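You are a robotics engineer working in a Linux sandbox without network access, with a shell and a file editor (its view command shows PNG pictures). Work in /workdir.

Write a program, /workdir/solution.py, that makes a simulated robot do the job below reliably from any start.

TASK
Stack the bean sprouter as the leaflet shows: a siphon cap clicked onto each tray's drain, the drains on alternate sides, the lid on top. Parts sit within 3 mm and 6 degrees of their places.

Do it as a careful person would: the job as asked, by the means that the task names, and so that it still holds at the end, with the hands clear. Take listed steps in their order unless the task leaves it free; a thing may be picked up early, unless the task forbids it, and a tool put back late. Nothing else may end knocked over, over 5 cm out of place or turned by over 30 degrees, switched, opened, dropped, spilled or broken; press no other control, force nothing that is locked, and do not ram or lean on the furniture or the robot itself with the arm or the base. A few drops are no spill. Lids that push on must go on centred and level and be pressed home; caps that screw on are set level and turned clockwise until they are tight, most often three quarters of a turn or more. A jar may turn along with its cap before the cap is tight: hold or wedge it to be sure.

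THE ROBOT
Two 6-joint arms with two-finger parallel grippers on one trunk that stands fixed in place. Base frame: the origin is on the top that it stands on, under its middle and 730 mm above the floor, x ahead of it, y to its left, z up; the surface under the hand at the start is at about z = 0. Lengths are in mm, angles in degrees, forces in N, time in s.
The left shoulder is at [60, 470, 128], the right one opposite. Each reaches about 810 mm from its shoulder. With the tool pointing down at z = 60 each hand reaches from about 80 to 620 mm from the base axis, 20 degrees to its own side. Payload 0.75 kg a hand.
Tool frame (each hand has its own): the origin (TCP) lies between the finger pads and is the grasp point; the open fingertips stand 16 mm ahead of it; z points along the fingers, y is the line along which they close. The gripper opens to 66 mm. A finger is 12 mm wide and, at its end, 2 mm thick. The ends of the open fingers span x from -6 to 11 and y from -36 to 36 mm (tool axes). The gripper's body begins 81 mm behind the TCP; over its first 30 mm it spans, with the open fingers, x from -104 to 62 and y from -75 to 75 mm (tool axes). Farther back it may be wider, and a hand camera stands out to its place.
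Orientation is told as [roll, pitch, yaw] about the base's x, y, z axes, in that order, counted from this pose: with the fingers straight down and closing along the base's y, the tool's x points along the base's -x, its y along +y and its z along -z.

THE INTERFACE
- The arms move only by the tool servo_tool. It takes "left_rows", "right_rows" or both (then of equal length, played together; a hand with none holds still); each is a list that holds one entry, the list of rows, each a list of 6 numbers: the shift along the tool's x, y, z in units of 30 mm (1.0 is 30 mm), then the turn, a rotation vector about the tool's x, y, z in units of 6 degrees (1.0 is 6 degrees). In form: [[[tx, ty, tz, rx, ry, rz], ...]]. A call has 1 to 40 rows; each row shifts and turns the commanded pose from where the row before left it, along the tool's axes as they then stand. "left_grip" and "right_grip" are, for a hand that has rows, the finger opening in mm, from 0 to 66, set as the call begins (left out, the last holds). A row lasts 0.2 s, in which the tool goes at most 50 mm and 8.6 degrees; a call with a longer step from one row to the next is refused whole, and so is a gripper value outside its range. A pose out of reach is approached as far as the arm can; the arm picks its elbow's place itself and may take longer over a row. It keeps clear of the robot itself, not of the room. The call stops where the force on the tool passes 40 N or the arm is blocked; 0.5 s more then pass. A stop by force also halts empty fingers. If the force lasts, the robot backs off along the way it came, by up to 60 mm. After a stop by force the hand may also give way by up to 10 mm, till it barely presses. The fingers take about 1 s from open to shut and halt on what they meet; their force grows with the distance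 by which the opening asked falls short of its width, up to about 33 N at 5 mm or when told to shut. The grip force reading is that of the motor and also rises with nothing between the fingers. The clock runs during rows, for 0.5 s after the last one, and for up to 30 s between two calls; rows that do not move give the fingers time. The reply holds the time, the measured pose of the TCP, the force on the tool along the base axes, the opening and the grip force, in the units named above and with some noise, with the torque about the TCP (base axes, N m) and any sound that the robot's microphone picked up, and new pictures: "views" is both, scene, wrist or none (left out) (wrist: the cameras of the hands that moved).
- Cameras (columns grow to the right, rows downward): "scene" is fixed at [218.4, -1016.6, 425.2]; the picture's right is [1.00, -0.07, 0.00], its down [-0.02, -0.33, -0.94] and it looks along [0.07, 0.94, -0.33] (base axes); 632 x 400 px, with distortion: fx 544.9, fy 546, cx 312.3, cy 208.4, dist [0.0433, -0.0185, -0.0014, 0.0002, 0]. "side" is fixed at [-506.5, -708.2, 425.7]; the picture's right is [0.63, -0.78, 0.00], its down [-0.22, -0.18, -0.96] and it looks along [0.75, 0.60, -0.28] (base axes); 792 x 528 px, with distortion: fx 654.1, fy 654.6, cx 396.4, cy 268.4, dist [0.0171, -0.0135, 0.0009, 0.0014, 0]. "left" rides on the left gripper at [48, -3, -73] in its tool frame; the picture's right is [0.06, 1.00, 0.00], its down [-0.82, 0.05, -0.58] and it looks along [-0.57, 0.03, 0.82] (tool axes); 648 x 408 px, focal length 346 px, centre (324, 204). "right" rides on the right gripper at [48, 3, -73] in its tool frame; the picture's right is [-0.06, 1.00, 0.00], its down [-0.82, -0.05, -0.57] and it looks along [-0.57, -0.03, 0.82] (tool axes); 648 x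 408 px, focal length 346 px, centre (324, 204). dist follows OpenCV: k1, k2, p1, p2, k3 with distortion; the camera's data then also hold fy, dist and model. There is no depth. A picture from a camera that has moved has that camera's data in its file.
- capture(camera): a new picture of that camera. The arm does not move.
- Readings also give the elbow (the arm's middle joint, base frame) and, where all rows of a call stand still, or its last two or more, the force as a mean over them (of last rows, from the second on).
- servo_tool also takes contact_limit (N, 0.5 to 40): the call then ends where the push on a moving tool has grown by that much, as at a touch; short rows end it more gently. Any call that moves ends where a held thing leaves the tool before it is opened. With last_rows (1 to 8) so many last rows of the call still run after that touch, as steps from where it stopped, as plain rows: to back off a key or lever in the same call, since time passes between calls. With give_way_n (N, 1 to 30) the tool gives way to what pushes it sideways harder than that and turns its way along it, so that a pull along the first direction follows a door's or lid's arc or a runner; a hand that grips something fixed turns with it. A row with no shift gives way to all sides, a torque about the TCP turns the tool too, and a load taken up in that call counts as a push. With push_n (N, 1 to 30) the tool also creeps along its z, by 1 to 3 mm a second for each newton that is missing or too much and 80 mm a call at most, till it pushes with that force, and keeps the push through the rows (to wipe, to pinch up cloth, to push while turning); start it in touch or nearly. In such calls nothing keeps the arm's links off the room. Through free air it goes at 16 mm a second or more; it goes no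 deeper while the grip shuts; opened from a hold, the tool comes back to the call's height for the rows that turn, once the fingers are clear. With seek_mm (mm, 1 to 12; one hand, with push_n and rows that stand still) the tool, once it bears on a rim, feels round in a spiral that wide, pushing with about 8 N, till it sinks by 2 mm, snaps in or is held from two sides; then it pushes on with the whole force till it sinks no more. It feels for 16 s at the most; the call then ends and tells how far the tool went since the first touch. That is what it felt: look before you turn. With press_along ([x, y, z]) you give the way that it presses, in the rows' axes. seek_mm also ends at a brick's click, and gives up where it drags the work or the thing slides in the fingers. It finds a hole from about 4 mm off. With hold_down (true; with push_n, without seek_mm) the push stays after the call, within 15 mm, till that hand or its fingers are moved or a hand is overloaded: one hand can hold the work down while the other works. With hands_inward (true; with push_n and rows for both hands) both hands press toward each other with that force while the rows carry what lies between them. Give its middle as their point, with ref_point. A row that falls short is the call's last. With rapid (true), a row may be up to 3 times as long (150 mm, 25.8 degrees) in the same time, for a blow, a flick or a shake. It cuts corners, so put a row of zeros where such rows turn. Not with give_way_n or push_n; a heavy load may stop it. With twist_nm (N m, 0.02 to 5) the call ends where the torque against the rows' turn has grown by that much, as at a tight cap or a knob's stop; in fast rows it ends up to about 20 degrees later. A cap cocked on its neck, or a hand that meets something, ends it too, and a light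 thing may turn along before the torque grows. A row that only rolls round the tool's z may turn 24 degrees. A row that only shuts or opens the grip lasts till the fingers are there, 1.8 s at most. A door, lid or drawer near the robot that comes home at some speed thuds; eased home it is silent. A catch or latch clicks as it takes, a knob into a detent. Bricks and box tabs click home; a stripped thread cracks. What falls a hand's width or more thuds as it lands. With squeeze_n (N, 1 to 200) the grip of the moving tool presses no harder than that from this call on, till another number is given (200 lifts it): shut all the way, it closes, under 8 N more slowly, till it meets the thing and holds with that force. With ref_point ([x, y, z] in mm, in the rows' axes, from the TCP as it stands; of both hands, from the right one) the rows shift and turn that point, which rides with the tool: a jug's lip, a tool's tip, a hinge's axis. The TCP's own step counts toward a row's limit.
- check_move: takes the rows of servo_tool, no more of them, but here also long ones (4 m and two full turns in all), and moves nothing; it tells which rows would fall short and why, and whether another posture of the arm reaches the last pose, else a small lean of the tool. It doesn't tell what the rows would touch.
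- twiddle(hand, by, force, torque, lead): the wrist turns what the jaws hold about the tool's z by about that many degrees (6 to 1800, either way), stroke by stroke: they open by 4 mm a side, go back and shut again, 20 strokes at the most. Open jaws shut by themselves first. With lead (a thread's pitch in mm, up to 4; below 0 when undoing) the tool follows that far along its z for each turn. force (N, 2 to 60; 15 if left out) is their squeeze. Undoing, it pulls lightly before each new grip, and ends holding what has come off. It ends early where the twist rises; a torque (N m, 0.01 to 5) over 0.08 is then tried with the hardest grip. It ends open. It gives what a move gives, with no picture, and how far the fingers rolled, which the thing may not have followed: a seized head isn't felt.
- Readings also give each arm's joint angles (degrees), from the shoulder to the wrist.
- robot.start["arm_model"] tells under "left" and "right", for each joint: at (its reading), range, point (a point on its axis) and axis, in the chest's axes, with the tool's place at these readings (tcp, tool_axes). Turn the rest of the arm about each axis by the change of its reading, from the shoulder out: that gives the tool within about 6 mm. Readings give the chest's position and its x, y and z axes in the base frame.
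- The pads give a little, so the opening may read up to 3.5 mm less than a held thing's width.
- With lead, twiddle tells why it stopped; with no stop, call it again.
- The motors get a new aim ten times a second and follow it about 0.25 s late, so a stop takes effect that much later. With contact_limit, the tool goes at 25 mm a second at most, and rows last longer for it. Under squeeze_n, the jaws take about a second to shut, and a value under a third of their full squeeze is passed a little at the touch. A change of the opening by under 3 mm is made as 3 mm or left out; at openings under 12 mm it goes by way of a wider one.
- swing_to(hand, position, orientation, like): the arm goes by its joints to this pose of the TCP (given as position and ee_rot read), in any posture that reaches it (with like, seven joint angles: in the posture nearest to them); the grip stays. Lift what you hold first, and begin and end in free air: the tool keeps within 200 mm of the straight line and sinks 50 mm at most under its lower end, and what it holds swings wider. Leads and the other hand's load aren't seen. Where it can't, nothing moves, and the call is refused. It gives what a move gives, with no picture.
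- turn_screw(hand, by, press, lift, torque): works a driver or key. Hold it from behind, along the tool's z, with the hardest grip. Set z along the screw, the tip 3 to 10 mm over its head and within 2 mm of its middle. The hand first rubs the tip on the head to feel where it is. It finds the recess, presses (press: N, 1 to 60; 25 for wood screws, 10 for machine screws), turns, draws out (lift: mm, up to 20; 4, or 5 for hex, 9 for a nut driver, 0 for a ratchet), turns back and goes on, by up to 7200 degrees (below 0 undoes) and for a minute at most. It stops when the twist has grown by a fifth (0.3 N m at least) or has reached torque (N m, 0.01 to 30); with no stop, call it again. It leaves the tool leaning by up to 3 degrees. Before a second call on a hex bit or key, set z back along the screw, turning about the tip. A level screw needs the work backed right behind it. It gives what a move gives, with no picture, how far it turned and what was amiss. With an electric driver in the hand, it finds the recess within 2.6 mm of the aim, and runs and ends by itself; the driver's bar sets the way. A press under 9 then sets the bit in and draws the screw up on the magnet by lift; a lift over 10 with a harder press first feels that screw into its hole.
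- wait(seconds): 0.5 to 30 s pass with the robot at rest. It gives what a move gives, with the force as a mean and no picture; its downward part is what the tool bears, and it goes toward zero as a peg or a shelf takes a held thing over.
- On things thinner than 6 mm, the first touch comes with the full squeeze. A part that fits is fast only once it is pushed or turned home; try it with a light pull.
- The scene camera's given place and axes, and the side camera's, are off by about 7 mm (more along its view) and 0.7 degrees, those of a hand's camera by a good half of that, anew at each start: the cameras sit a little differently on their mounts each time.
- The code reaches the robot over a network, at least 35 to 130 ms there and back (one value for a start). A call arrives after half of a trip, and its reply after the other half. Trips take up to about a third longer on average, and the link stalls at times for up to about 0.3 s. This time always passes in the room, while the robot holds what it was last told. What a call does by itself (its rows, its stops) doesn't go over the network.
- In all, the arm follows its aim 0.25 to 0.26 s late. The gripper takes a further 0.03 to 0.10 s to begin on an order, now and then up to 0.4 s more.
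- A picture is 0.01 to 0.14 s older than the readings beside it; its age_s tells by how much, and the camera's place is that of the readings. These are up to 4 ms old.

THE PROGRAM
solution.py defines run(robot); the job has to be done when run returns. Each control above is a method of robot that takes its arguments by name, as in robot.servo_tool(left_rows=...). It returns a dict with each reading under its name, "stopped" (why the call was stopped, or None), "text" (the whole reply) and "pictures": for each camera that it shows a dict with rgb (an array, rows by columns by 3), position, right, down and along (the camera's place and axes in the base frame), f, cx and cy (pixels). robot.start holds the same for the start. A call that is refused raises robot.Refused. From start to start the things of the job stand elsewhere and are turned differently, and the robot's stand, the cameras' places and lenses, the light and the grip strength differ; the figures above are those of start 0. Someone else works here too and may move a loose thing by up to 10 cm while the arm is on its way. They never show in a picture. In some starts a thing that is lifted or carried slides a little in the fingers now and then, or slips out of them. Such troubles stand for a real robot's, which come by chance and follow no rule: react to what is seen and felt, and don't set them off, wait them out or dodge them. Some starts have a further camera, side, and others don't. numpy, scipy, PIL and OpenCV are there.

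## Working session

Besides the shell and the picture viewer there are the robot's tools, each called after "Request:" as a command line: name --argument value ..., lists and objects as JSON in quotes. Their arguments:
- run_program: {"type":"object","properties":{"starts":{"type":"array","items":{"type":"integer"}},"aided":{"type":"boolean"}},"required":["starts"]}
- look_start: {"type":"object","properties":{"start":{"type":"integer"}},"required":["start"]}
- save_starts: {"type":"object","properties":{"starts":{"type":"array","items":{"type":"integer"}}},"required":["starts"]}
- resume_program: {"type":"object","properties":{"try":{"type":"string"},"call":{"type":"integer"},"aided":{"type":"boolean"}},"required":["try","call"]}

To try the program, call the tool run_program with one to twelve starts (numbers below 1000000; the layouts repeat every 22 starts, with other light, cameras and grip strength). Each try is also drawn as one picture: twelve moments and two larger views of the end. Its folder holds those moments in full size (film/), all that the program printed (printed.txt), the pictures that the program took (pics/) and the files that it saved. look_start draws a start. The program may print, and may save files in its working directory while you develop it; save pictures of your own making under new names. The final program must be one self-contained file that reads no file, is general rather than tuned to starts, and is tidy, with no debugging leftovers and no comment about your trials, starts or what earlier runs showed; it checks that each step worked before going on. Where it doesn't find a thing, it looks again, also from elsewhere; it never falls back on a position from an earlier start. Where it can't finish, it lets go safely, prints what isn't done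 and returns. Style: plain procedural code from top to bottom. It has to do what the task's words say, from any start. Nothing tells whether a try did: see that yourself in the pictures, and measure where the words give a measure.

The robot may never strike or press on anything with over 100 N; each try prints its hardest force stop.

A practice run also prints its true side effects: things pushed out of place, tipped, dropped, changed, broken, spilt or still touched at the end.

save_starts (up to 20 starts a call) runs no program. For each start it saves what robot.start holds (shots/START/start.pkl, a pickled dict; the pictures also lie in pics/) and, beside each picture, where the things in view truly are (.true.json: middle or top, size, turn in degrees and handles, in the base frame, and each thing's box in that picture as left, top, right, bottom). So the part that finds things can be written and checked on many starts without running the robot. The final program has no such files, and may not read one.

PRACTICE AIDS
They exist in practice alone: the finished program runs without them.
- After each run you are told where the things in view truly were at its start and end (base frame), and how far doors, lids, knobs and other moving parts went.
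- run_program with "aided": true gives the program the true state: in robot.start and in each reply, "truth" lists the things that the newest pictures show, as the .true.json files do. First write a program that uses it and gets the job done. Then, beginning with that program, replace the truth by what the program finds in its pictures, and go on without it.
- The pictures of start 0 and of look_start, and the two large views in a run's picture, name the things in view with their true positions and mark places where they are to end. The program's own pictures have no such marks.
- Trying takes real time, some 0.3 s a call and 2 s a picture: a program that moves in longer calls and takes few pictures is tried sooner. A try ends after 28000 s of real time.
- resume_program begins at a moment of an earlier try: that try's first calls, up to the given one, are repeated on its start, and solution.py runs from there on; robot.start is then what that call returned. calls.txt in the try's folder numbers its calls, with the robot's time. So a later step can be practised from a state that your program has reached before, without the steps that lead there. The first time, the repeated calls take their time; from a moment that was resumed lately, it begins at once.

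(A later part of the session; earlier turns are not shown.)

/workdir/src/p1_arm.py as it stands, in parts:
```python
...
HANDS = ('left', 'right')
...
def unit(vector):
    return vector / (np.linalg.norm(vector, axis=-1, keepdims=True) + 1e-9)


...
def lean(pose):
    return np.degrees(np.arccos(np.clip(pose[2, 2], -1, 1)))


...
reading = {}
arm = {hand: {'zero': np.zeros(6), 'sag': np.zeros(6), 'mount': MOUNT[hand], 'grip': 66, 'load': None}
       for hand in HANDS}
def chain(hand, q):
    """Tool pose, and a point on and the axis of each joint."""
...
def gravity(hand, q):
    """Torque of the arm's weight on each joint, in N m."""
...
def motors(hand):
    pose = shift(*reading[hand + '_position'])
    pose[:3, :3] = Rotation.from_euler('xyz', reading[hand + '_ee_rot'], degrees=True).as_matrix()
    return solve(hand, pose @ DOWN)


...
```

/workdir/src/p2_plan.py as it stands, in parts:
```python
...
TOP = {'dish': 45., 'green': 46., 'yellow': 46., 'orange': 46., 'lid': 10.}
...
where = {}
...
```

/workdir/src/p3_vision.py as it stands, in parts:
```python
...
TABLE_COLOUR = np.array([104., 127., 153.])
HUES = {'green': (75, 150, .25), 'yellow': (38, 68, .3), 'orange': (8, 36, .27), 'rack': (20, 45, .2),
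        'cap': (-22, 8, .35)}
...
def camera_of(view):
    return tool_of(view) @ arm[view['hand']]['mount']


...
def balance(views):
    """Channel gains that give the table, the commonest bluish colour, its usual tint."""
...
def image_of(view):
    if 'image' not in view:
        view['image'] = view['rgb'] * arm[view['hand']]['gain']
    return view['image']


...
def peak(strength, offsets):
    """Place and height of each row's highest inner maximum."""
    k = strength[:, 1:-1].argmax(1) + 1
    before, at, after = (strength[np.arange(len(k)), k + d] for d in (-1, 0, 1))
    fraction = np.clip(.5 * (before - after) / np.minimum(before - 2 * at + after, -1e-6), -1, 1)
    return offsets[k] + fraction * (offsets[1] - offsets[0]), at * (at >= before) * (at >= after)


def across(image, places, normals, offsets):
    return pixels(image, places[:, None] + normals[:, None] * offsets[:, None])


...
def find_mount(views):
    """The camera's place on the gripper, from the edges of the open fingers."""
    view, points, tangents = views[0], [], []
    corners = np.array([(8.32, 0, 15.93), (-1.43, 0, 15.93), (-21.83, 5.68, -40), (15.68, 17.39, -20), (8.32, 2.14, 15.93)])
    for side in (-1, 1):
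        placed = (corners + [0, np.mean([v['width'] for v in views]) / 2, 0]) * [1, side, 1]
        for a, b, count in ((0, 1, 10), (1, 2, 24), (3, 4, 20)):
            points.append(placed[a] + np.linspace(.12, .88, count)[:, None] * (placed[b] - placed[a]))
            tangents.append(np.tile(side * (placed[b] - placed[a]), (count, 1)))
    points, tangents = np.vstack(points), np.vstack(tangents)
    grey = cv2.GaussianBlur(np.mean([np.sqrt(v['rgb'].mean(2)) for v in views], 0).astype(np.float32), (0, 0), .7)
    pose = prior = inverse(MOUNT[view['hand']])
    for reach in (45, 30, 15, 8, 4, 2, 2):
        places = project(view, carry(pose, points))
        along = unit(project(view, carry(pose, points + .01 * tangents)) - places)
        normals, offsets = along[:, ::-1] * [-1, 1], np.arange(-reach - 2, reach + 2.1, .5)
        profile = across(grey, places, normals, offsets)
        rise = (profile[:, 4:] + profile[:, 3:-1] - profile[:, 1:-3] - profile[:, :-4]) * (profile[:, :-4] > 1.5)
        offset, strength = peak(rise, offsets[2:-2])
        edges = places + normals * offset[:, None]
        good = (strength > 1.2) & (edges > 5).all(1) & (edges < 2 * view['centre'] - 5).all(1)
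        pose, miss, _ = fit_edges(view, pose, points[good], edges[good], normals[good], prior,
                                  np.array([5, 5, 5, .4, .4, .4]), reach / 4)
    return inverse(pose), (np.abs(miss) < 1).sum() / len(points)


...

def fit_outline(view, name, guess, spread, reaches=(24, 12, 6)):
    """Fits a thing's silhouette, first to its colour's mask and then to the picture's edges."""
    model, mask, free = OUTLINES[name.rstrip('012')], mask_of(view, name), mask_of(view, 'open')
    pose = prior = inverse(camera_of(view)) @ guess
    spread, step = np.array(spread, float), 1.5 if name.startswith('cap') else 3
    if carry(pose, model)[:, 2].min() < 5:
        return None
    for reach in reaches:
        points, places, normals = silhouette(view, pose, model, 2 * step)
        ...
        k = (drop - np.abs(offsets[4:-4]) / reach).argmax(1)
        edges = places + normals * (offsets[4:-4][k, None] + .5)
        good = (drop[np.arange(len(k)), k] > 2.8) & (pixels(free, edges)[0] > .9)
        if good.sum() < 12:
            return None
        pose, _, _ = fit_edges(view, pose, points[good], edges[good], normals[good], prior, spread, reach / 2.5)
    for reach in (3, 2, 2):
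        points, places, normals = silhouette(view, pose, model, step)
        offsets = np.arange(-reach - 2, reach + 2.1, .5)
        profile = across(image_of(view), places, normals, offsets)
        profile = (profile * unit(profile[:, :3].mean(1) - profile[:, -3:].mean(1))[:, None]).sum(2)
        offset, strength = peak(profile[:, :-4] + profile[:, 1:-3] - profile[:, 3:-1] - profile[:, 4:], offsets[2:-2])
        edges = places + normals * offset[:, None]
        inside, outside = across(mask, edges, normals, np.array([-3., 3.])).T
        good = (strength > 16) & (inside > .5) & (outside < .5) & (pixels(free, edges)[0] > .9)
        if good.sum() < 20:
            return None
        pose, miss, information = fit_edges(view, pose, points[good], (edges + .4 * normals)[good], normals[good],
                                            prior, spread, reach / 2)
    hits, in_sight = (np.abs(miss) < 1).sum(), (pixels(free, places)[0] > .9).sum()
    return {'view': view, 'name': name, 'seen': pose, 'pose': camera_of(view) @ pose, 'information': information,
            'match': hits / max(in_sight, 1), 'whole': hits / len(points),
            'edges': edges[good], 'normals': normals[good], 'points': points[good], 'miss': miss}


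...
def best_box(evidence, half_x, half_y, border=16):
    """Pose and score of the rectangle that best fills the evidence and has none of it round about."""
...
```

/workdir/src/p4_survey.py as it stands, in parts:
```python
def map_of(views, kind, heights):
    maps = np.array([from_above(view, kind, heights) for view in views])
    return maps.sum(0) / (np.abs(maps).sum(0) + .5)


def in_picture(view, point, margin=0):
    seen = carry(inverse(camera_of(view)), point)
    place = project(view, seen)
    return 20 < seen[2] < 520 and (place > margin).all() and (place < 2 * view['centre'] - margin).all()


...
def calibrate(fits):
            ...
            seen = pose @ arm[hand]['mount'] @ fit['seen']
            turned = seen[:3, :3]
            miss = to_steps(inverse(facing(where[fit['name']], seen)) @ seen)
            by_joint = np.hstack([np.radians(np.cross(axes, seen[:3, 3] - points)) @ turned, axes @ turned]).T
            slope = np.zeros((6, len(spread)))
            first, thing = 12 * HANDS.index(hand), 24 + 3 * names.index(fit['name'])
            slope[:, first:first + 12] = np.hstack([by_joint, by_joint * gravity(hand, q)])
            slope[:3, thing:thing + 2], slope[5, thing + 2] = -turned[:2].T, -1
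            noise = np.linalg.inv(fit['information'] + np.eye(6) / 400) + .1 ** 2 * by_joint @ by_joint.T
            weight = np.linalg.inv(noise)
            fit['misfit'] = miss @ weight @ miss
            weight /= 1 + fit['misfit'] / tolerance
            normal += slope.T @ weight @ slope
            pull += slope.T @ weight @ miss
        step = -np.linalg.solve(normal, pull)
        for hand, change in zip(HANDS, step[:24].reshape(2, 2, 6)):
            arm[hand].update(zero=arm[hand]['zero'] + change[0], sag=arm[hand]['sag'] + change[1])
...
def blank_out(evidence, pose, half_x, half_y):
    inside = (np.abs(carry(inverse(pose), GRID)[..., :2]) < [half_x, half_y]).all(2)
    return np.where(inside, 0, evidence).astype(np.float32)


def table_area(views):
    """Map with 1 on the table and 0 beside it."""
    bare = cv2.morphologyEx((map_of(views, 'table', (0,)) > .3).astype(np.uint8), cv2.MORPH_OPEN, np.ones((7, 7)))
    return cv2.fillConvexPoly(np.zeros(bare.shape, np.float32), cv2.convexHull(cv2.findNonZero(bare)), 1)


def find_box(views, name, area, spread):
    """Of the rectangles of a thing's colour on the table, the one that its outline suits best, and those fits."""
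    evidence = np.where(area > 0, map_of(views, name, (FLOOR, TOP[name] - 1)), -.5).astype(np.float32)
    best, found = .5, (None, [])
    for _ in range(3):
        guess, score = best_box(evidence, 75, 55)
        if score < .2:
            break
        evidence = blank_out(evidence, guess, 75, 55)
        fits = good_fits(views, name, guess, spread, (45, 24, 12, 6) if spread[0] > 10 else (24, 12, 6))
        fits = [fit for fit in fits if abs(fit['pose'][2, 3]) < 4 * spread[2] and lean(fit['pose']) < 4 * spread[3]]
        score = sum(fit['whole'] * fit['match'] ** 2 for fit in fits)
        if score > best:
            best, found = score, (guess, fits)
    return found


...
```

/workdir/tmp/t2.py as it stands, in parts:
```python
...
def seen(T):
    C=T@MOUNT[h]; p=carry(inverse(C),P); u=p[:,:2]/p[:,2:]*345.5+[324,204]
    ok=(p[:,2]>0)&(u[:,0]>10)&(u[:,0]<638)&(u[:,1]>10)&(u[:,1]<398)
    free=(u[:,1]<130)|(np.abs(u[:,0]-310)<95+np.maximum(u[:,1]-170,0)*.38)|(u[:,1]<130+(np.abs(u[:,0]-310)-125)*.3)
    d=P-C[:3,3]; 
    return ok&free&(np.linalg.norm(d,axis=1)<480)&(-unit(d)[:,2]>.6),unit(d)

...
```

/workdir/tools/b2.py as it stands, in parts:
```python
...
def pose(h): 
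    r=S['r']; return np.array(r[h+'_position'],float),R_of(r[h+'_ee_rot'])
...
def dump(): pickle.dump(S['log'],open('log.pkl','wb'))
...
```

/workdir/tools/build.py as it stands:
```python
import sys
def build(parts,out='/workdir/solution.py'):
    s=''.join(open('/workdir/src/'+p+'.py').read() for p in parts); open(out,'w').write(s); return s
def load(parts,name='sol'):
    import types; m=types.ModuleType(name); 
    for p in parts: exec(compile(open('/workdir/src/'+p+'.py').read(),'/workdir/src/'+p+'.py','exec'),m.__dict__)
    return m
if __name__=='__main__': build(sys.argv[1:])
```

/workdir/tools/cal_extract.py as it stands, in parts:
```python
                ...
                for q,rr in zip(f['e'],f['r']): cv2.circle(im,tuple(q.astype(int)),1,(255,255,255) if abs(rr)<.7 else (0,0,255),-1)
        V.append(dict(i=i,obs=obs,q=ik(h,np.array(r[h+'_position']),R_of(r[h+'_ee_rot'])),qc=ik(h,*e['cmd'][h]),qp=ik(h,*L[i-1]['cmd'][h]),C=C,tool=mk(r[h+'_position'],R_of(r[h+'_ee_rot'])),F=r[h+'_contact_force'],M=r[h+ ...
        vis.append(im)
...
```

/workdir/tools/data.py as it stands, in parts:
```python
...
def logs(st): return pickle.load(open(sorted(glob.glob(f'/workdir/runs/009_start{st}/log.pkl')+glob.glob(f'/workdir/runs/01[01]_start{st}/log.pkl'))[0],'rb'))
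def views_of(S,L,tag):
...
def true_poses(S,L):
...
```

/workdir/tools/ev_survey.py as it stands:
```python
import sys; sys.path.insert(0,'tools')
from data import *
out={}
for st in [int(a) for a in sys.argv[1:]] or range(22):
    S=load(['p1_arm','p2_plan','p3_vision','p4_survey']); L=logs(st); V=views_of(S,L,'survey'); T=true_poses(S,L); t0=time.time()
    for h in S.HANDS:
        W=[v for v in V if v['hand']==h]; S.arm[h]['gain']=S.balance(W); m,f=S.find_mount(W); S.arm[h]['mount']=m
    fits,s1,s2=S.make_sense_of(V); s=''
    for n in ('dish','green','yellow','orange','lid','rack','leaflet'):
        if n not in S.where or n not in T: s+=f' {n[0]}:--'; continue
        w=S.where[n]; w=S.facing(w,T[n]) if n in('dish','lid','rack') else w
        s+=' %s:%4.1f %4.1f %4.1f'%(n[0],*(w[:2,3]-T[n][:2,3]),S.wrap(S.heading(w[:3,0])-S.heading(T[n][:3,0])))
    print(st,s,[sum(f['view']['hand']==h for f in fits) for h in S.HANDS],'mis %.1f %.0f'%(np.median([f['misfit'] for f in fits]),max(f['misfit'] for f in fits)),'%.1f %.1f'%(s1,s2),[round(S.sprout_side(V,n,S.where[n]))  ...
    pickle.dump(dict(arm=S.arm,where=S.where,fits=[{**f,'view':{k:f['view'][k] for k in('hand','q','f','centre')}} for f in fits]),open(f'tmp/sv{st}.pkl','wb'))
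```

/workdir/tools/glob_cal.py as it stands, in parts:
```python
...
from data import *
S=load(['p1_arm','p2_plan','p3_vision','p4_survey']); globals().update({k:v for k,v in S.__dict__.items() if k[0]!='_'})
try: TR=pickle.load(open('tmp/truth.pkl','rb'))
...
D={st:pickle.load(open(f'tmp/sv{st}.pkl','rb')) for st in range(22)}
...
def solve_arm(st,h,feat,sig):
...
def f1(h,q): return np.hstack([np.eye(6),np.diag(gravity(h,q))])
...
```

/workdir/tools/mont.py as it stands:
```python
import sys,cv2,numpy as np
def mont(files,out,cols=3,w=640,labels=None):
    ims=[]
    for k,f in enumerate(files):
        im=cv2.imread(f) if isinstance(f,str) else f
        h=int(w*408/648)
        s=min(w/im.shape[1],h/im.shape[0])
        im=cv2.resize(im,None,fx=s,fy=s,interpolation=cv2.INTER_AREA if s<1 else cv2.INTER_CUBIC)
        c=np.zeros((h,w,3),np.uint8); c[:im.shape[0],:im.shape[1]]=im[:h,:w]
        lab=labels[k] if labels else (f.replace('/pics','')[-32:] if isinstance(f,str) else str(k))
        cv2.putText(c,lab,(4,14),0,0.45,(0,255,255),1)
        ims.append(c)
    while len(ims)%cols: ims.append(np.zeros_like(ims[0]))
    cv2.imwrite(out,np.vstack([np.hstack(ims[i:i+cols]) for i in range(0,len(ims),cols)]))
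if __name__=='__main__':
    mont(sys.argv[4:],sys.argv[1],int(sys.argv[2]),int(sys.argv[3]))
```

View /workdir/tmp/a.png

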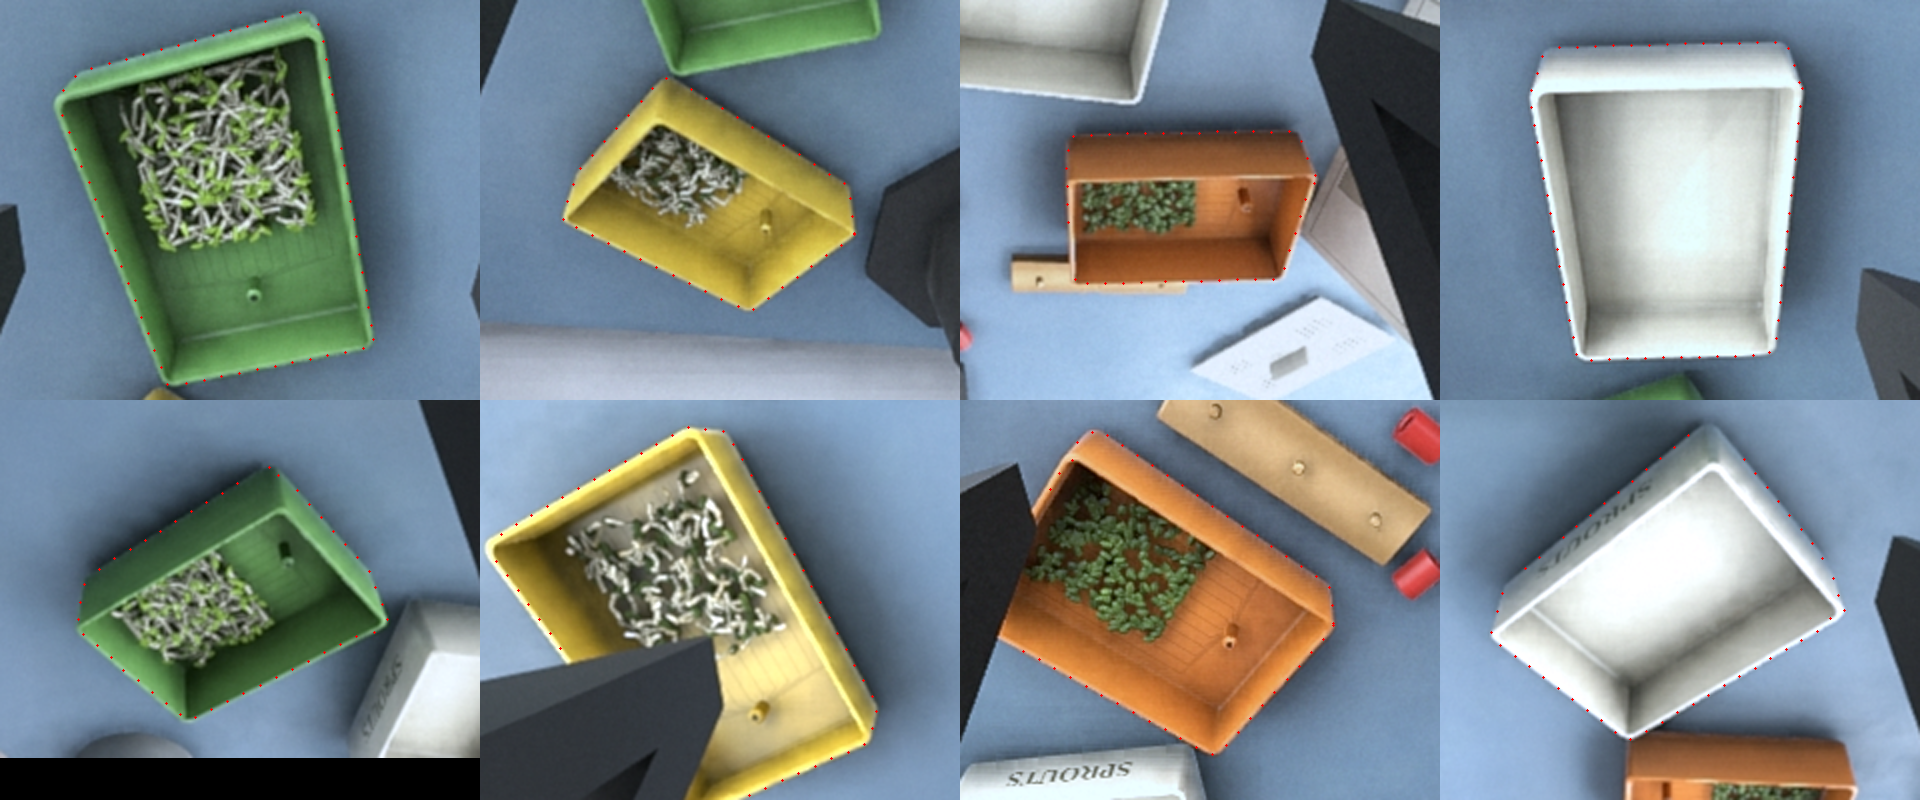

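```bash
cd /workdir; cat > tools/edge_var.py <<'EOF'
import sys; sys.path.insert(0,'tools')
from data import *
import glob_cal as G
src=open('src/p3_vision.py').read()
a=src.index("        profile = (profile * unit("); b=src.index("        edges = places + normals * offset[:, None]\n        inside")
VAR={
'proj':src[a:b],
'lin':"        profile = 255*(np.maximum(profile,0)/255)**2.2*1.3\n"+src[a:b],
'luma':'''        y = profile @ np.array([.299,.587,.114],np.float32)
        offset, strength = peak(np.abs(y[:, :-4] + y[:, 1:-3] - y[:, 3:-1] - y[:, 4:]), offsets[2:-2])
''',
'lumalin':'''        y = (255*(np.maximum(profile,0)/255)**2.2*1.3) @ np.array([.299,.587,.114],np.float32)
        offset, strength = peak(np.abs(y[:, :-4] + y[:, 1:-3] - y[:, 3:-1] - y[:, 4:]), offsets[2:-2])
''',
'norm':'''        y = profile[:, :-4] + profile[:, 1:-3] - profile[:, 3:-1] - profile[:, 4:]
        offset, strength = peak(np.linalg.norm(y,axis=2), offsets[2:-2])
''',
'chroma':'''        profile = profile - (profile @ np.array([.299,.587,.114],np.float32))[...,None]
'''+src[a:b].replace('offsets[2:-2])','offsets[2:-2]); strength=strength*2'),
}
sts=list(range(0,22,2)); S=load(['p1_arm','p2_plan','p3_vision','p4_survey'])
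VV={}
for st in sts:
    V=views_of(S,logs(st),'survey'); VV[st]=V
D0={st:dict(G.D[st]) for st in sts}
for name in sys.argv[1:]:
    exec(src[:a]+VAR[name]+src[b:].replace('.4 * normals','0 * normals'),S.__dict__); O=[]; PS=[]; nn=0; ms=[]
    for st in sts:
        S.arm.update(D0[st]['arm']); F=[]
        for f in D0[st]['fits']:
            v=[v for v in VV[st] if np.allclose(v['q'],f['view']['q'])][0]; g=S.fit_outline(v,f['name'],S.camera_of(v)@f['seen'],(8,8,6,2,2,4),(6,))
            if g: F.append(g); ms.append((g['name'],g['whole'],np.median(np.abs(g['miss']))))
        G.D[st]=dict(D0[st],fits=F); o2=[]
        for h in S.HANDS: x,o=G.solve_arm(st,h,G.f1,np.r_[np.full(6,2.),.01,.3,.5,.7,.7,.01,np.full(6,.01),np.full(15,.3)]); O+=o
    print(name,len(O),'misfit',np.percentile([o[1] for o in O],[50,75,90]))
    for k in S.TOP:
        d=np.array([o[3]/o[4]*300 for o in O if o[0]==k]); m=np.array([x[1:] for x in ms if x[0]==k]); print('   ',k,'depth med %.2f mad %.2f'%(np.median(d),1.48*np.median(np.abs(d-np.median(d)))),m.mean(0))
EOF
export OMP_NUM_THREADS=1; (python3 tools/edge_var.py proj lin chroma > tmp/o1 2>&1 & python3 tools/edge_var.py luma lumalin norm > tmp/o2 2>&1; wait); cat tmp/o1 tmp/o2
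```

```text
proj 294 misfit [10.03 25.22 48.76]
    dish depth med -0.75 mad 0.97 [0.62 0.11]
    green depth med 3.08 mad 2.74 [0.6  0.15]
    yellow depth med -0.33 mad 1.27 [0.69 0.11]
    orange depth med 1.89 mad 1.93 [0.58 0.15]
    lid depth med -0.35 mad 1.24 [0.71 0.1 ]
lin 288 misfit [ 9.13 24.11 42.81]
    dish depth med -0.44 mad 0.90 [0.61 0.12]
    green depth med 2.73 mad 2.46 [0.59 0.15]
    yellow depth med -0.09 mad 1.03 [0.7  0.12]
    orange depth med 1.61 mad 1.48 [0.6  0.14]
    lid depth med -0.26 mad 1.05 [0.71 0.1 ]
chroma 278 misfit [16.11 28.74 54.12]
    dish depth med 0.54 mad 1.98 [0.48 0.25]
    green depth med 0.61 mad 1.45 [0.66 0.14]
    yellow depth med 0.10 mad 1.28 [0.71 0.14]
    orange depth med 1.30 mad 1.32 [0.61 0.14]
    lid depth med -2.02 mad 2.22 [0.65 0.16]
luma 292 misfit [ 7.04 16.95 38.1 ]
    dish depth med -0.61 mad 0.85 [0.62 0.11]
    green depth med 1.73 mad 2.08 [0.58 0.15]
    yellow depth med -0.15 mad 0.70 [0.7  0.09]
    orange depth med 1.39 mad 1.90 [0.56 0.14]
    lid depth med -0.26 mad 1.04 [0.71 0.1 ]
lumalin 281 misfit [ 6.75 18.31 33.16]
    dish depth med -0.31 mad 0.87 [0.61 0.12]
    green depth med 1.34 mad 1.53 [0.55 0.15]
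    yellow depth med -0.01 mad 0.52 [0.7 0.1]
    orange depth med 1.43 mad 1.77 [0.55 0.14]
    lid depth med -0.24 mad 1.07 [0.71 0.1 ]
norm 296 misfit [ 7.86 18.93 45.67]
    dish depth med -0.64 mad 0.83 [0.62 0.11]
    green depth med 2.87 mad 2.42 [0.6  0.14]
    yellow depth med -0.44 mad 0.60 [0.7  0.09]
    orange depth med 1.39 mad 1.90 [0.58 0.14]
    lid depth med -0.24 mad 1.10 [0.71 0.1 ]
```

```bash
cd /workdir; python3 - <<'EOF'
s=open('tools/edge_var.py').read()
s=s.replace("VAR={","""def hyb(th,win,lin=True): return f'''        light = (330*(np.maximum(profile,0)/255)**2.2 if {lin} else profile)
        LU=np.array([.299,.587,.114],np.float32); y = light @ LU
        y = np.abs(y[:, :-4] + y[:, 1:-3] - y[:, 3:-1] - y[:, 4:])
        if name in ('dish','lid'):
            offset, strength = peak(y, offsets[2:-2])
        else:
            c = profile - (profile @ LU)[...,None]
            c = (c * unit(c[:, :3].mean(1) - c[:, -3:].mean(1))[:, None]).sum(2)
            offset, strength = peak(2*(c[:, :-4] + c[:, 1:-3] - c[:, 3:-1] - c[:, 4:]), offsets[2:-2])
            o2, s2 = peak(y, offsets[2:-2])
            use = (s2 > {th}) & (np.abs(o2-offset) < {win})
            offset = np.where(use, o2, offset); strength=np.where(use,np.maximum(s2,strength),strength)
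'''
VAR={'h30_1':hyb(30,1),'h60_1':hyb(60,1),'h60_15':hyb(60,1.5),'h100_15':hyb(100,1.5),'h60_07':hyb(60,.7),'h1000':hyb(1000,.7),""")
open('tools/edge_var.py','w').write(s)
EOF
export OMP_NUM_THREADS=1; (python3 tools/edge_var.py h30_1 h60_1 h1000 > tmp/o1 2>&1 & python3 tools/edge_var.py h60_15 h100_15 h60_07 > tmp/o2 2>&1; wait); cat tmp/o1 tmp/o2
```

```text
h30_1 299 misfit [ 7.64 18.94 36.26]
    dish depth med -0.22 mad 1.02 [0.61 0.12]
    green depth med 1.16 mad 0.99 [0.65 0.17]
    yellow depth med 0.05 mad 0.53 [0.7  0.12]
    orange depth med 1.33 mad 1.91 [0.61 0.16]
    lid depth med -0.05 mad 0.89 [0.71 0.1 ]
h60_1 298 misfit [ 7.77 19.71 37.71]
    dish depth med -0.27 mad 0.96 [0.61 0.12]
    green depth med 1.21 mad 1.15 [0.65 0.16]
    yellow depth med 0.05 mad 0.42 [0.7  0.13]
    orange depth med 1.48 mad 2.10 [0.61 0.15]
    lid depth med -0.04 mad 0.89 [0.71 0.1 ]
h1000 301 misfit [ 9.07 22.56 38.04]
    dish depth med -0.30 mad 0.97 [0.61 0.12]
    green depth med 1.17 mad 1.37 [0.66 0.14]
    yellow depth med 0.12 mad 1.24 [0.71 0.14]
    orange depth med 1.17 mad 2.24 [0.61 0.14]
    lid depth med 0.02 mad 0.93 [0.71 0.1 ]
h60_15 297 misfit [ 7.35 19.58 39.31]
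    dish depth med -0.30 mad 0.96 [0.61 0.12]
    green depth med 1.27 mad 1.24 [0.64 0.17]
    yellow depth med 0.06 mad 0.40 [0.7  0.11]
    orange depth med 1.29 mad 1.78 [0.6  0.15]
    lid depth med -0.04 mad 1.00 [0.71 0.1 ]
h100_15 297 misfit [ 7.53 20.59 41.27]
    dish depth med -0.33 mad 0.97 [0.61 0.12]
    green depth med 1.33 mad 1.42 [0.65 0.17]
    yellow depth med 0.10 mad 0.39 [0.71 0.12]
    orange depth med 1.27 mad 1.84 [0.6  0.15]
    lid depth med -0.05 mad 1.01 [0.71 0.1 ]
h60_07 301 misfit [ 8.57 20.2  37.51]
    dish depth med -0.28 mad 0.95 [0.61 0.12]
    green depth med 1.24 mad 1.30 [0.66 0.17]
    yellow depth med 0.15 mad 0.64 [0.71 0.14]
    orange depth med 1.33 mad 2.24 [0.61 0.15]
    lid depth med -0.03 mad 0.89 [0.71 0.1 ]
```

```bash
cd /workdir; python3 - <<'EOF'
s=open('src/p3_vision.py').read()
a=s.index("        profile = across(image_of(view), places"); b=s.index("        edges = places + normals * offset[:, None]\n        inside")
s=s[:a]+"        offset, strength = edge_offsets(view, name, places, normals, reach)\n"+s[b:]
s=s.replace("        offsets = np.arange(-reach - 2, reach + 2.1, .5)\n        offset, strength = edge_offsets","        offset, strength = edge_offsets")
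s=s.replace('''def fit_outline(''','''def edge_offsets(view, name, places, normals, reach):
    """Where the edge lies along each normal. Colour finds it; brightness, which is sharper, places it."""
    offsets = np.arange(-reach - 2, reach + 2.1, .5)
    profile = across(image_of(view), places, normals, offsets)
    light = 330 * (profile / 255) ** 2.2 @ LUMA
    offset, strength = peak(np.abs(fall(light)), offsets[2:-2])
    if name in ('dish', 'lid'):
        return offset, strength
    tint = profile - (profile @ LUMA)[..., None]
    tint = (tint * unit(tint[:, :3].mean(1) - tint[:, -3:].mean(1))[:, None]).sum(2)
    rough, contrast = peak(2 * fall(tint), offsets[2:-2])
    sharp = (strength > 30) & (np.abs(offset - rough) < 1.2)
    return np.where(sharp, offset, rough) + .25 * (name != 'yellow'), np.maximum(contrast, sharp * strength)


def fit_outline(''')
s=s.replace('''def across(''','''def fall(profile):
    return profile[:, :-4] + profile[:, 1:-3] - profile[:, 3:-1] - profile[:, 4:]


def across(''')
s=s.replace("rise = (profile[:, 4:] + profile[:, 3:-1] - profile[:, 1:-3] - profile[:, :-4]) * (profile[:, :-4] > 1.5)\n        offset, strength = peak(rise, offsets[2:-2])","offset, strength = peak(-fall(profile) * (profile[:, :-4] > 1.5), offsets[2:-2])")
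s=s.replace("(edges + .4 * normals)[good], normals[good],\n                                            prior","edges[good], normals[good], prior")
s=s.replace("HUES = {","LUMA = np.array([.299, .587, .114], np.float32)\nHUES = {")
open('src/p3_vision.py','w').write(s)
EOF
cat > tmp/t.py <<'EOF'
import sys; sys.path.insert(0,'tools')
from data import *
ims=[]
for st,n in ((6,'green'),(11,'orange')):
    S=load(['p1_arm','p2_plan','p3_vision','p4_survey']); L=logs(st); V=views_of(S,L,'survey'); T=true_poses(S,L)
    for h in S.HANDS:
        W=[v for v in V if v['hand']==h]; S.arm[h]['gain']=S.balance(W); m,f=S.find_mount(W); S.arm[h]['mount']=m
    area=S.table_area(V); e=S.map_of(V,n,(8,45)); ims+=[np.dstack([((x+1)*127).astype(np.uint8)]*3) for x in (area,e,S.map_of(V,'table',(0,)))]
    g,sc=S.best_box(np.where(area>0,e,-.5).astype(np.float32),75,55); print(g[:2,3],T[n][:2,3],sc)
    for v in V:
        if S.in_picture(v,g[:3,3],-40):
            f=S.fit_outline(v,n,g,(20,20,15,5,5,8),(45,24,12,6)); print(v['hand'],f and (round(f['match'],2),round(f['whole'],2),f['pose'][:3,3],round(S.lean(f['pose']),1)))
cv2.imwrite('tmp/a.png',cv2.resize(np.hstack(ims),None,fx=1.6,fy=1.6))
EOF
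OMP_NUM_THREADS=1 python3 tmp/t.py
```

```text
[264. 156.] [288. 158.] 0.14294911921024323
left (np.float64(0.97), np.float64(0.62), array([257.67, 150.65,  -1.17]), np.float64(6.6))
left (np.float64(0.89), np.float64(0.42), array([257.65, 163.03, -12.77]), np.float64(5.2))
left (np.float64(0.73), np.float64(0.54), array([258.79, 140.5 ,   2.81]), np.float64(2.7))
left (np.float64(0.94), np.float64(0.34), array([268.6 , 152.01,   3.46]), np.float64(3.1))
left (np.float64(1.0), np.float64(0.39), array([256.37, 150.87,  -3.14]), np.float64(5.8))
left (np.float64(0.95), np.float64(0.73), array([268.45, 127.4 ,  19.73]), np.float64(7.3))
right (np.float64(0.89), np.float64(0.55), array([303.49, 163.98,   5.14]), np.float64(1.6))
right None
right (np.float64(0.95), np.float64(0.88), array([305.19, 160.2 ,   2.71]), np.float64(1.6))
right (np.float64(0.48), np.float64(0.34), array([281.88, 167.53,  -1.84]), np.float64(0.7))
[ 332. -128.] [ 314. -144.] 0.1783057004213333
left (np.float64(0.96), np.float64(0.25), array([ 315.83, -149.24,   17.57]), np.float64(1.6))
left (np.float64(1.0), np.float64(0.65), array([ 310.71, -149.63,    5.96]), np.float64(1.8))
left (np.float64(1.0), np.float64(0.19), array([ 319.73, -151.78,   18.27]), np.float64(1.8))
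left (np.float64(0.95), np.float64(0.76), array([ 314.12, -148.28,   12.93]), np.float64(2.4))
left (np.float64(0.92), np.float64(0.68), array([ 314.17, -153.05,    8.99]), np.float64(0.4))
left None
right (np.float64(1.0), np.float64(0.49), array([ 333.3 , -124.99,    4.83]), np.float64(5.3))
right (np.float64(1.0), np.float64(0.53), array([ 334.99, -129.98,   -5.5 ]), np.float64(4.8))
right (np.float64(0.94), np.float64(0.8), array([ 329.6 , -116.13,    9.4 ]), np.float64(5.7))
right (np.float64(1.0), np.float64(0.94), array([ 340.94, -134.05,    7.24]), np.float64(5.7))
right (np.float64(1.0), np.float64(0.39), array([ 337.75, -145.27,   -5.77]), np.float64(4.9))
```

View /workdir/tmp/a.png

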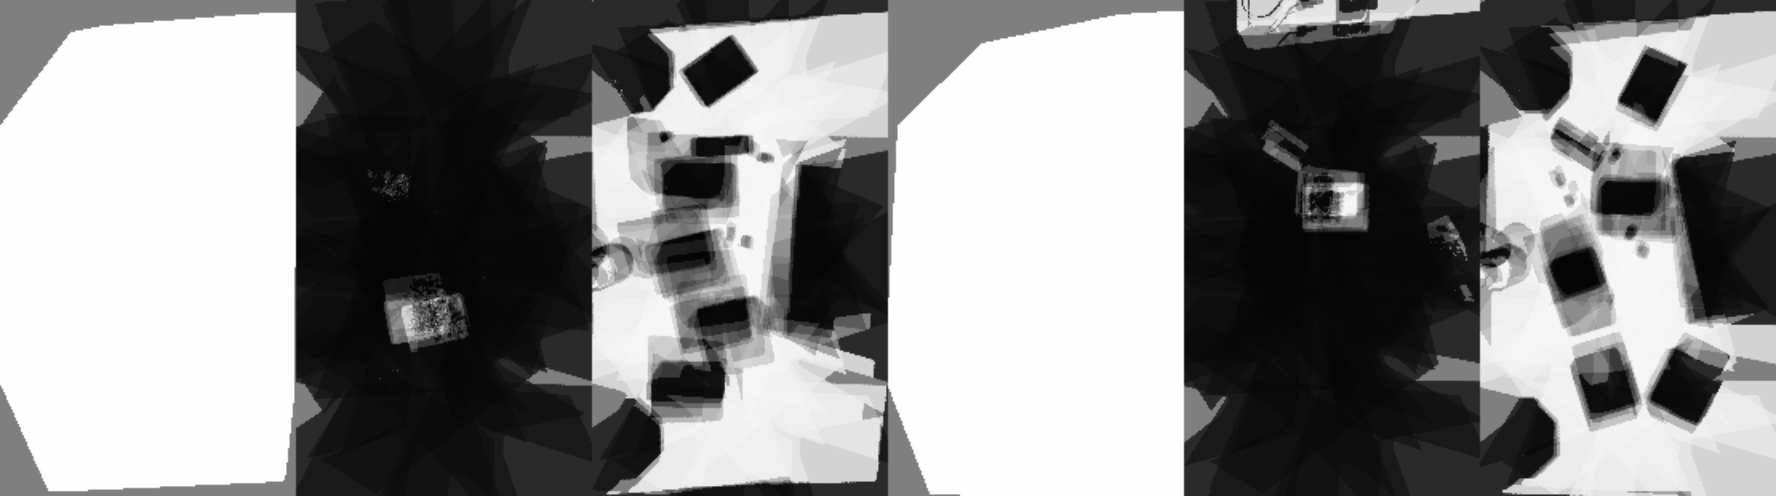

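```bash
cd /workdir; python3 - <<'EOF'
s=open('src/p4_survey.py').read()
s=s.replace('''        guess, score = best_box(evidence, 75, 55)
        if score < .2:
            break
''','''        guess, _ = best_box(evidence, 75, 55)
''').replace("return np.where(inside, 0, evidence)","return np.where(inside, -1, evidence)")
open('src/p4_survey.py','w').write(s)
EOF
export OMP_NUM_THREADS=1; (python3 tools/ev_survey.py 0 1 2 3 4 5 6 7 8 9 10 > tmp/o1 2>&1 & python3 tools/ev_survey.py 11 12 13 14 15 16 17 18 19 20 21 > tmp/o2 2>&1; wait); cat tmp/o1 tmp/o2
cat > tmp/t.py <<'EOF'
import sys; sys.path.insert(0,'tools')
from glob_cal import *
from scipy.optimize import minimize
# marginal likelihood of noise models, truth-anchored, linearised
P=[]
for st in range(22):
    L=logs(st); sense={}
    prev={h:None for h in HANDS}
    for e in L[1:]:
        h='left' if 'left_rows' in e['args'] else 'right'; S.reading.update(e['r']); q=S.motors(h)
        if prev[h] is not None and e['tag']=='survey': sense[h,tuple(q.round(1))]=(q,np.sign(q-prev[h]),np.array(e['r'][h+'_contact_force']))
        prev[h]=q
    for h in HANDS:
        sig=np.r_[np.full(6,2.),.01,.3,.5,.7,.7,.01,np.full(6,.01),np.full(15,.3)]; x,o=solve_arm(st,h,f1,sig); names=list(TOP)
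        F=[f for f in D[st]['fits'] if f['view']['hand']==h and f['whole']>.45]; rows=[]
        for f,oo in zip(F,o):
            if oo[1]>150: continue
            Xf=f1(h,f['view']['q']); q=f['view']['q']+Xf@x[:12]; pose,pts,ax=chain(h,q); C=pose@D[st]['arm'][h]['mount']; seen=C@f['seen']; T=seen[:3,:3]
            Jq=np.hstack([np.radians(np.cross(ax,seen[:3,3]-pts))@T,ax@T]).T; A=C[:3,:3].T
            Jm=np.vstack([np.hstack([A@T,np.zeros((3,3))]),np.hstack([np.radians(np.cross(A,seen[:3,3]-C[:3,3]))@T,A@T])]).T
            Jo=np.zeros((6,15)); k=3*names.index(f['name']); Jo[0,k]=Jo[1,k+1]=Jo[5,k+2]=-1
            r=oo[2]-Jq@Xf@x[:12]-Jo@x[18:]; sn=min([v for k,v in sense.items() if k[0]==h],key=lambda v:np.abs(v[0]-f['view']['q']).max())
            Cf=np.linalg.inv(f['information']+np.eye(6)/400); d=np.r_[T.T@(seen[:3,3]-C[:3,3])/100,0,0,0]
            rows.append(dict(r=r,Jq=Jq,Jm=Jm,Jo=Jo,q=f['view']['q'],g=gravity(h,f['view']['q']),s=sn[1],C=Cf,d=d,name=f['name'],axes=ax,pts=pts,T=T,p=seen[:3,3]))
        P.append((h,rows))
pickle.dump(P,open('tmp/lin.pkl','wb'))
EOF
python3 tmp/t.py
```

```text
0  d: 6.5  4.2  1.0 g: 3.8  5.9  0.4 y:-0.6  6.5  0.3 o: 8.2  2.9  0.3 l: 9.5  4.7  0.4 r: 6.0  6.0  0.0 l:11.0  8.0  2.0 [19, 18] mis 3.1 86 0.5 0.8 [4, 10, 7] 6s
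1  d: 7.5  0.6  0.7 g: 5.4  2.0  0.8 y: 1.7  3.3  0.2 o: 7.1 -2.4  0.2 l:10.2 -2.2  0.5 r: 9.0 -1.0 -1.0 l: 9.0  1.0 -1.0 [19, 18] mis 6.0 92 0.5 0.8 [11, 7, 10] 6s
2  d:-1.0  2.8  0.5 g:-1.4  2.3  0.2 y:-1.1  3.8  0.6 o:-0.9  1.0  0.5 l:-1.4  0.1 -0.4 r:-2.0  0.0  0.0 l: 4.0  5.0  2.0 [15, 19] mis 5.0 62 0.5 0.8 [14, 10, 8] 6s
3  d: 4.8  2.4  0.5 g: 4.6  3.2  1.0 y: 2.0  3.4  0.5 o: 7.6  1.1  0.5 l:10.5  0.2 -0.0 r: 6.0  2.0  0.0 l: 9.0  4.0 -2.0 [19, 17] mis 2.9 33 0.5 0.7 [10, 10, 7] 6s
4  d: 1.7  1.0 -0.2 g: 1.7  1.7 -0.0 y: 1.1  1.7  0.1 o: 0.2  0.0 -0.1 l:-0.8 -3.1 -0.7 r:-2.0  2.0  0.0 l: 3.0 -2.0  1.0 [17, 19] mis 3.2 96 0.6 0.8 [6, 10, 10] 6s
5  d: 5.9 -1.2 -0.3 g: 6.8 -0.6 -0.3 y: 7.3 -1.5 -0.7 o: 2.8 -2.4 -0.2 l: 0.3 -5.0 -0.4 r: 2.0 -2.0  0.0 l:10.0 -6.0  0.0 [17, 16] mis 4.2 146 0.6 0.7 [7, 10, 8] 6s
6  d: 2.2  0.2 -0.4 g: 4.7 -0.5 -1.0 y: 4.8  2.3 -0.8 o: 0.0 -1.6 -0.6 l:-3.8 -4.2 -0.4 r:-2.0 -2.0  0.0 l: 4.0  2.0  0.0 [17, 19] mis 3.0 39 0.6 0.7 [9, 8, 10] 6s
7  d: 3.7  3.3  0.4 g: 1.2  2.5  0.8 y:-2.2  2.5  1.2 o: 5.0  1.9  0.4 l: 6.2  2.5  0.4 r: 6.0  2.0  0.0 l: 6.0  6.0  3.0 [19, 20] mis 7.3 127 0.5 0.8 [11, 7, 6] 6s
8  d: 6.0  0.3  0.1 g: 3.4 -0.7  0.6 y: 3.5  0.9  0.1 o: 6.3 -2.0  0.4 l: 7.6 -2.9  0.4 r: 9.0 -2.0 -2.0 l: 9.0 -2.0  2.0 [17, 18] mis 4.0 75 0.6 0.4 [6, 12, 7] 5s
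9  d: 4.4  1.3  0.5 g: 3.8  2.5 -0.3 y: 2.3  2.5  0.3 o: 4.9  0.8  0.2 l: 4.5 -1.4  0.3 r: 6.0  2.0  0.0 l: 9.0  1.0  1.0 [17, 18] mis 2.8 59 0.6 0.7 [11, 10, 8] 5s
10  d: 0.5  0.5 -0.3 g:-0.2  1.9  0.1 y:-1.3  2.7  0.1 o: 0.1  0.3  0.0 l:-1.1 -0.4 -0.7 r:-2.0  2.0  0.0 l: 6.0 -1.0  2.0 [18, 21] mis 2.0 63 0.5 0.8 [11, 8, 13] 5s
11  d:-4.1  1.4 -0.4 g:-2.0  1.0 -0.4 y:-0.9 -0.1 -0.7 o:-6.5 -0.6 -0.9 l:-9.6 -2.5 -0.8 r:-9.0  4.0  2.0 l:-5.0 -1.0 -2.0 [20, 17] mis 3.7 29 0.5 0.8 [3, 5, 7] 6s
12  d: 9.2 -1.0 -0.6 g: 9.3 -0.3 -0.1 y: 8.1 -1.6 -0.2 o: 6.5 -3.2 -0.0 l: 3.7 -4.4 -0.6 r: 6.0  0.0  0.0 l:14.0 -2.0 -2.0 [19, 18] mis 3.8 84 0.5 0.8 [14, 10, 6] 6s
13  d: 2.6 -3.7 -1.2 g: 4.8 -1.4 -0.4 y: 6.6 -3.3 -0.6 o: 0.8 -4.6 -1.2 l:-0.2 -7.0 -0.4 r:-2.0 -2.0  0.0 l: 7.0 -7.0 -3.0 [19, 22] mis 4.9 64 0.5 0.5 [12, 8, 12] 6s
14  d: 3.6  1.3  0.6 g: 0.5  4.7  0.5 y:-3.0  5.8  0.9 o: 4.7  2.1  0.9 l: 7.8  2.7  0.8 r: 6.0  2.0  0.0 l: 8.0  8.0  0.0 [18, 16] mis 3.3 40 0.5 0.8 [7, 12, 9] 6s
15  d:-0.5  4.9  1.0 g:-3.9  5.4  0.9 y:-8.3  9.7  1.1 o: 2.1  3.5  0.7 l: 7.9  4.0  1.4 r: 4.0  4.0  4.0 l: 3.0  8.0  2.0 [16, 18] mis 2.8 20 0.5 0.6 [7, 10, 6] 6s
16  d:-2.5 -0.9  0.2 g:-2.4 -0.1  0.2 y:-4.0  1.5  0.2 o:-2.3 -3.2 -0.2 l:-5.9 -2.8  0.1 r:-7.0 -3.0 -1.0 l: 2.0 -2.0  2.0 [19, 19] mis 4.3 93 0.5 0.5 [9, 8, 7] 6s
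17  d: 3.4 -2.9 -0.3 g: 3.2  0.7 -1.0 y: 7.8 -1.3 -1.1 o: 2.7 -5.9 -0.6 l:-0.7 -8.2 -1.2 r:-2.0 -2.0 -4.0 l: 9.0 -8.0 -3.0 [17, 17] mis 3.7 204 0.5 0.5 [4, 12, 8] 5s
18  d: 2.2  1.4  0.5 g: 0.3  3.5  0.6 y:-0.2  4.2  0.6 o: 3.7 -0.3  0.5 l: 3.9  0.6  0.0 r: 4.0  5.0  3.0 l: 7.0  4.0  2.0 [18, 19] mis 3.9 77 0.5 0.5 [10, 10, 8] 6s
19  d: 1.1 -0.6  0.1 g:-0.1  0.1  0.4 y:-0.2  1.2  0.5 o: 1.4 -1.1  0.1 l:-0.1 -1.1  0.3 r: 0.0  0.0 -1.0 l: 5.0 -1.0 -2.0 [19, 19] mis 3.2 144 0.6 0.8 [12, 10, 13] 6s
20  d: 4.2  0.9  0.0 g: 1.7  1.5  0.1 y: 0.2  3.3  0.3 o: 4.4 -0.3  0.8 l: 3.0  0.1  0.8 r: 6.0  2.0  0.0 l: 3.0  5.0  2.0 [16, 18] mis 4.1 120 0.6 0.7 [4, 5, 11] 5s
21  d: 5.4 -3.5 -0.9 g: 5.7 -2.6 -1.0 y: 7.6 -1.5 -0.2 o: 2.8 -4.2 -0.1 l:-1.0 -5.9 -0.2 r: 2.0 -2.0  0.0 l: 9.0 -8.0 -2.0 [18, 17] mis 2.8 40 0.5 0.8 [6, 11, 8] 5s
```

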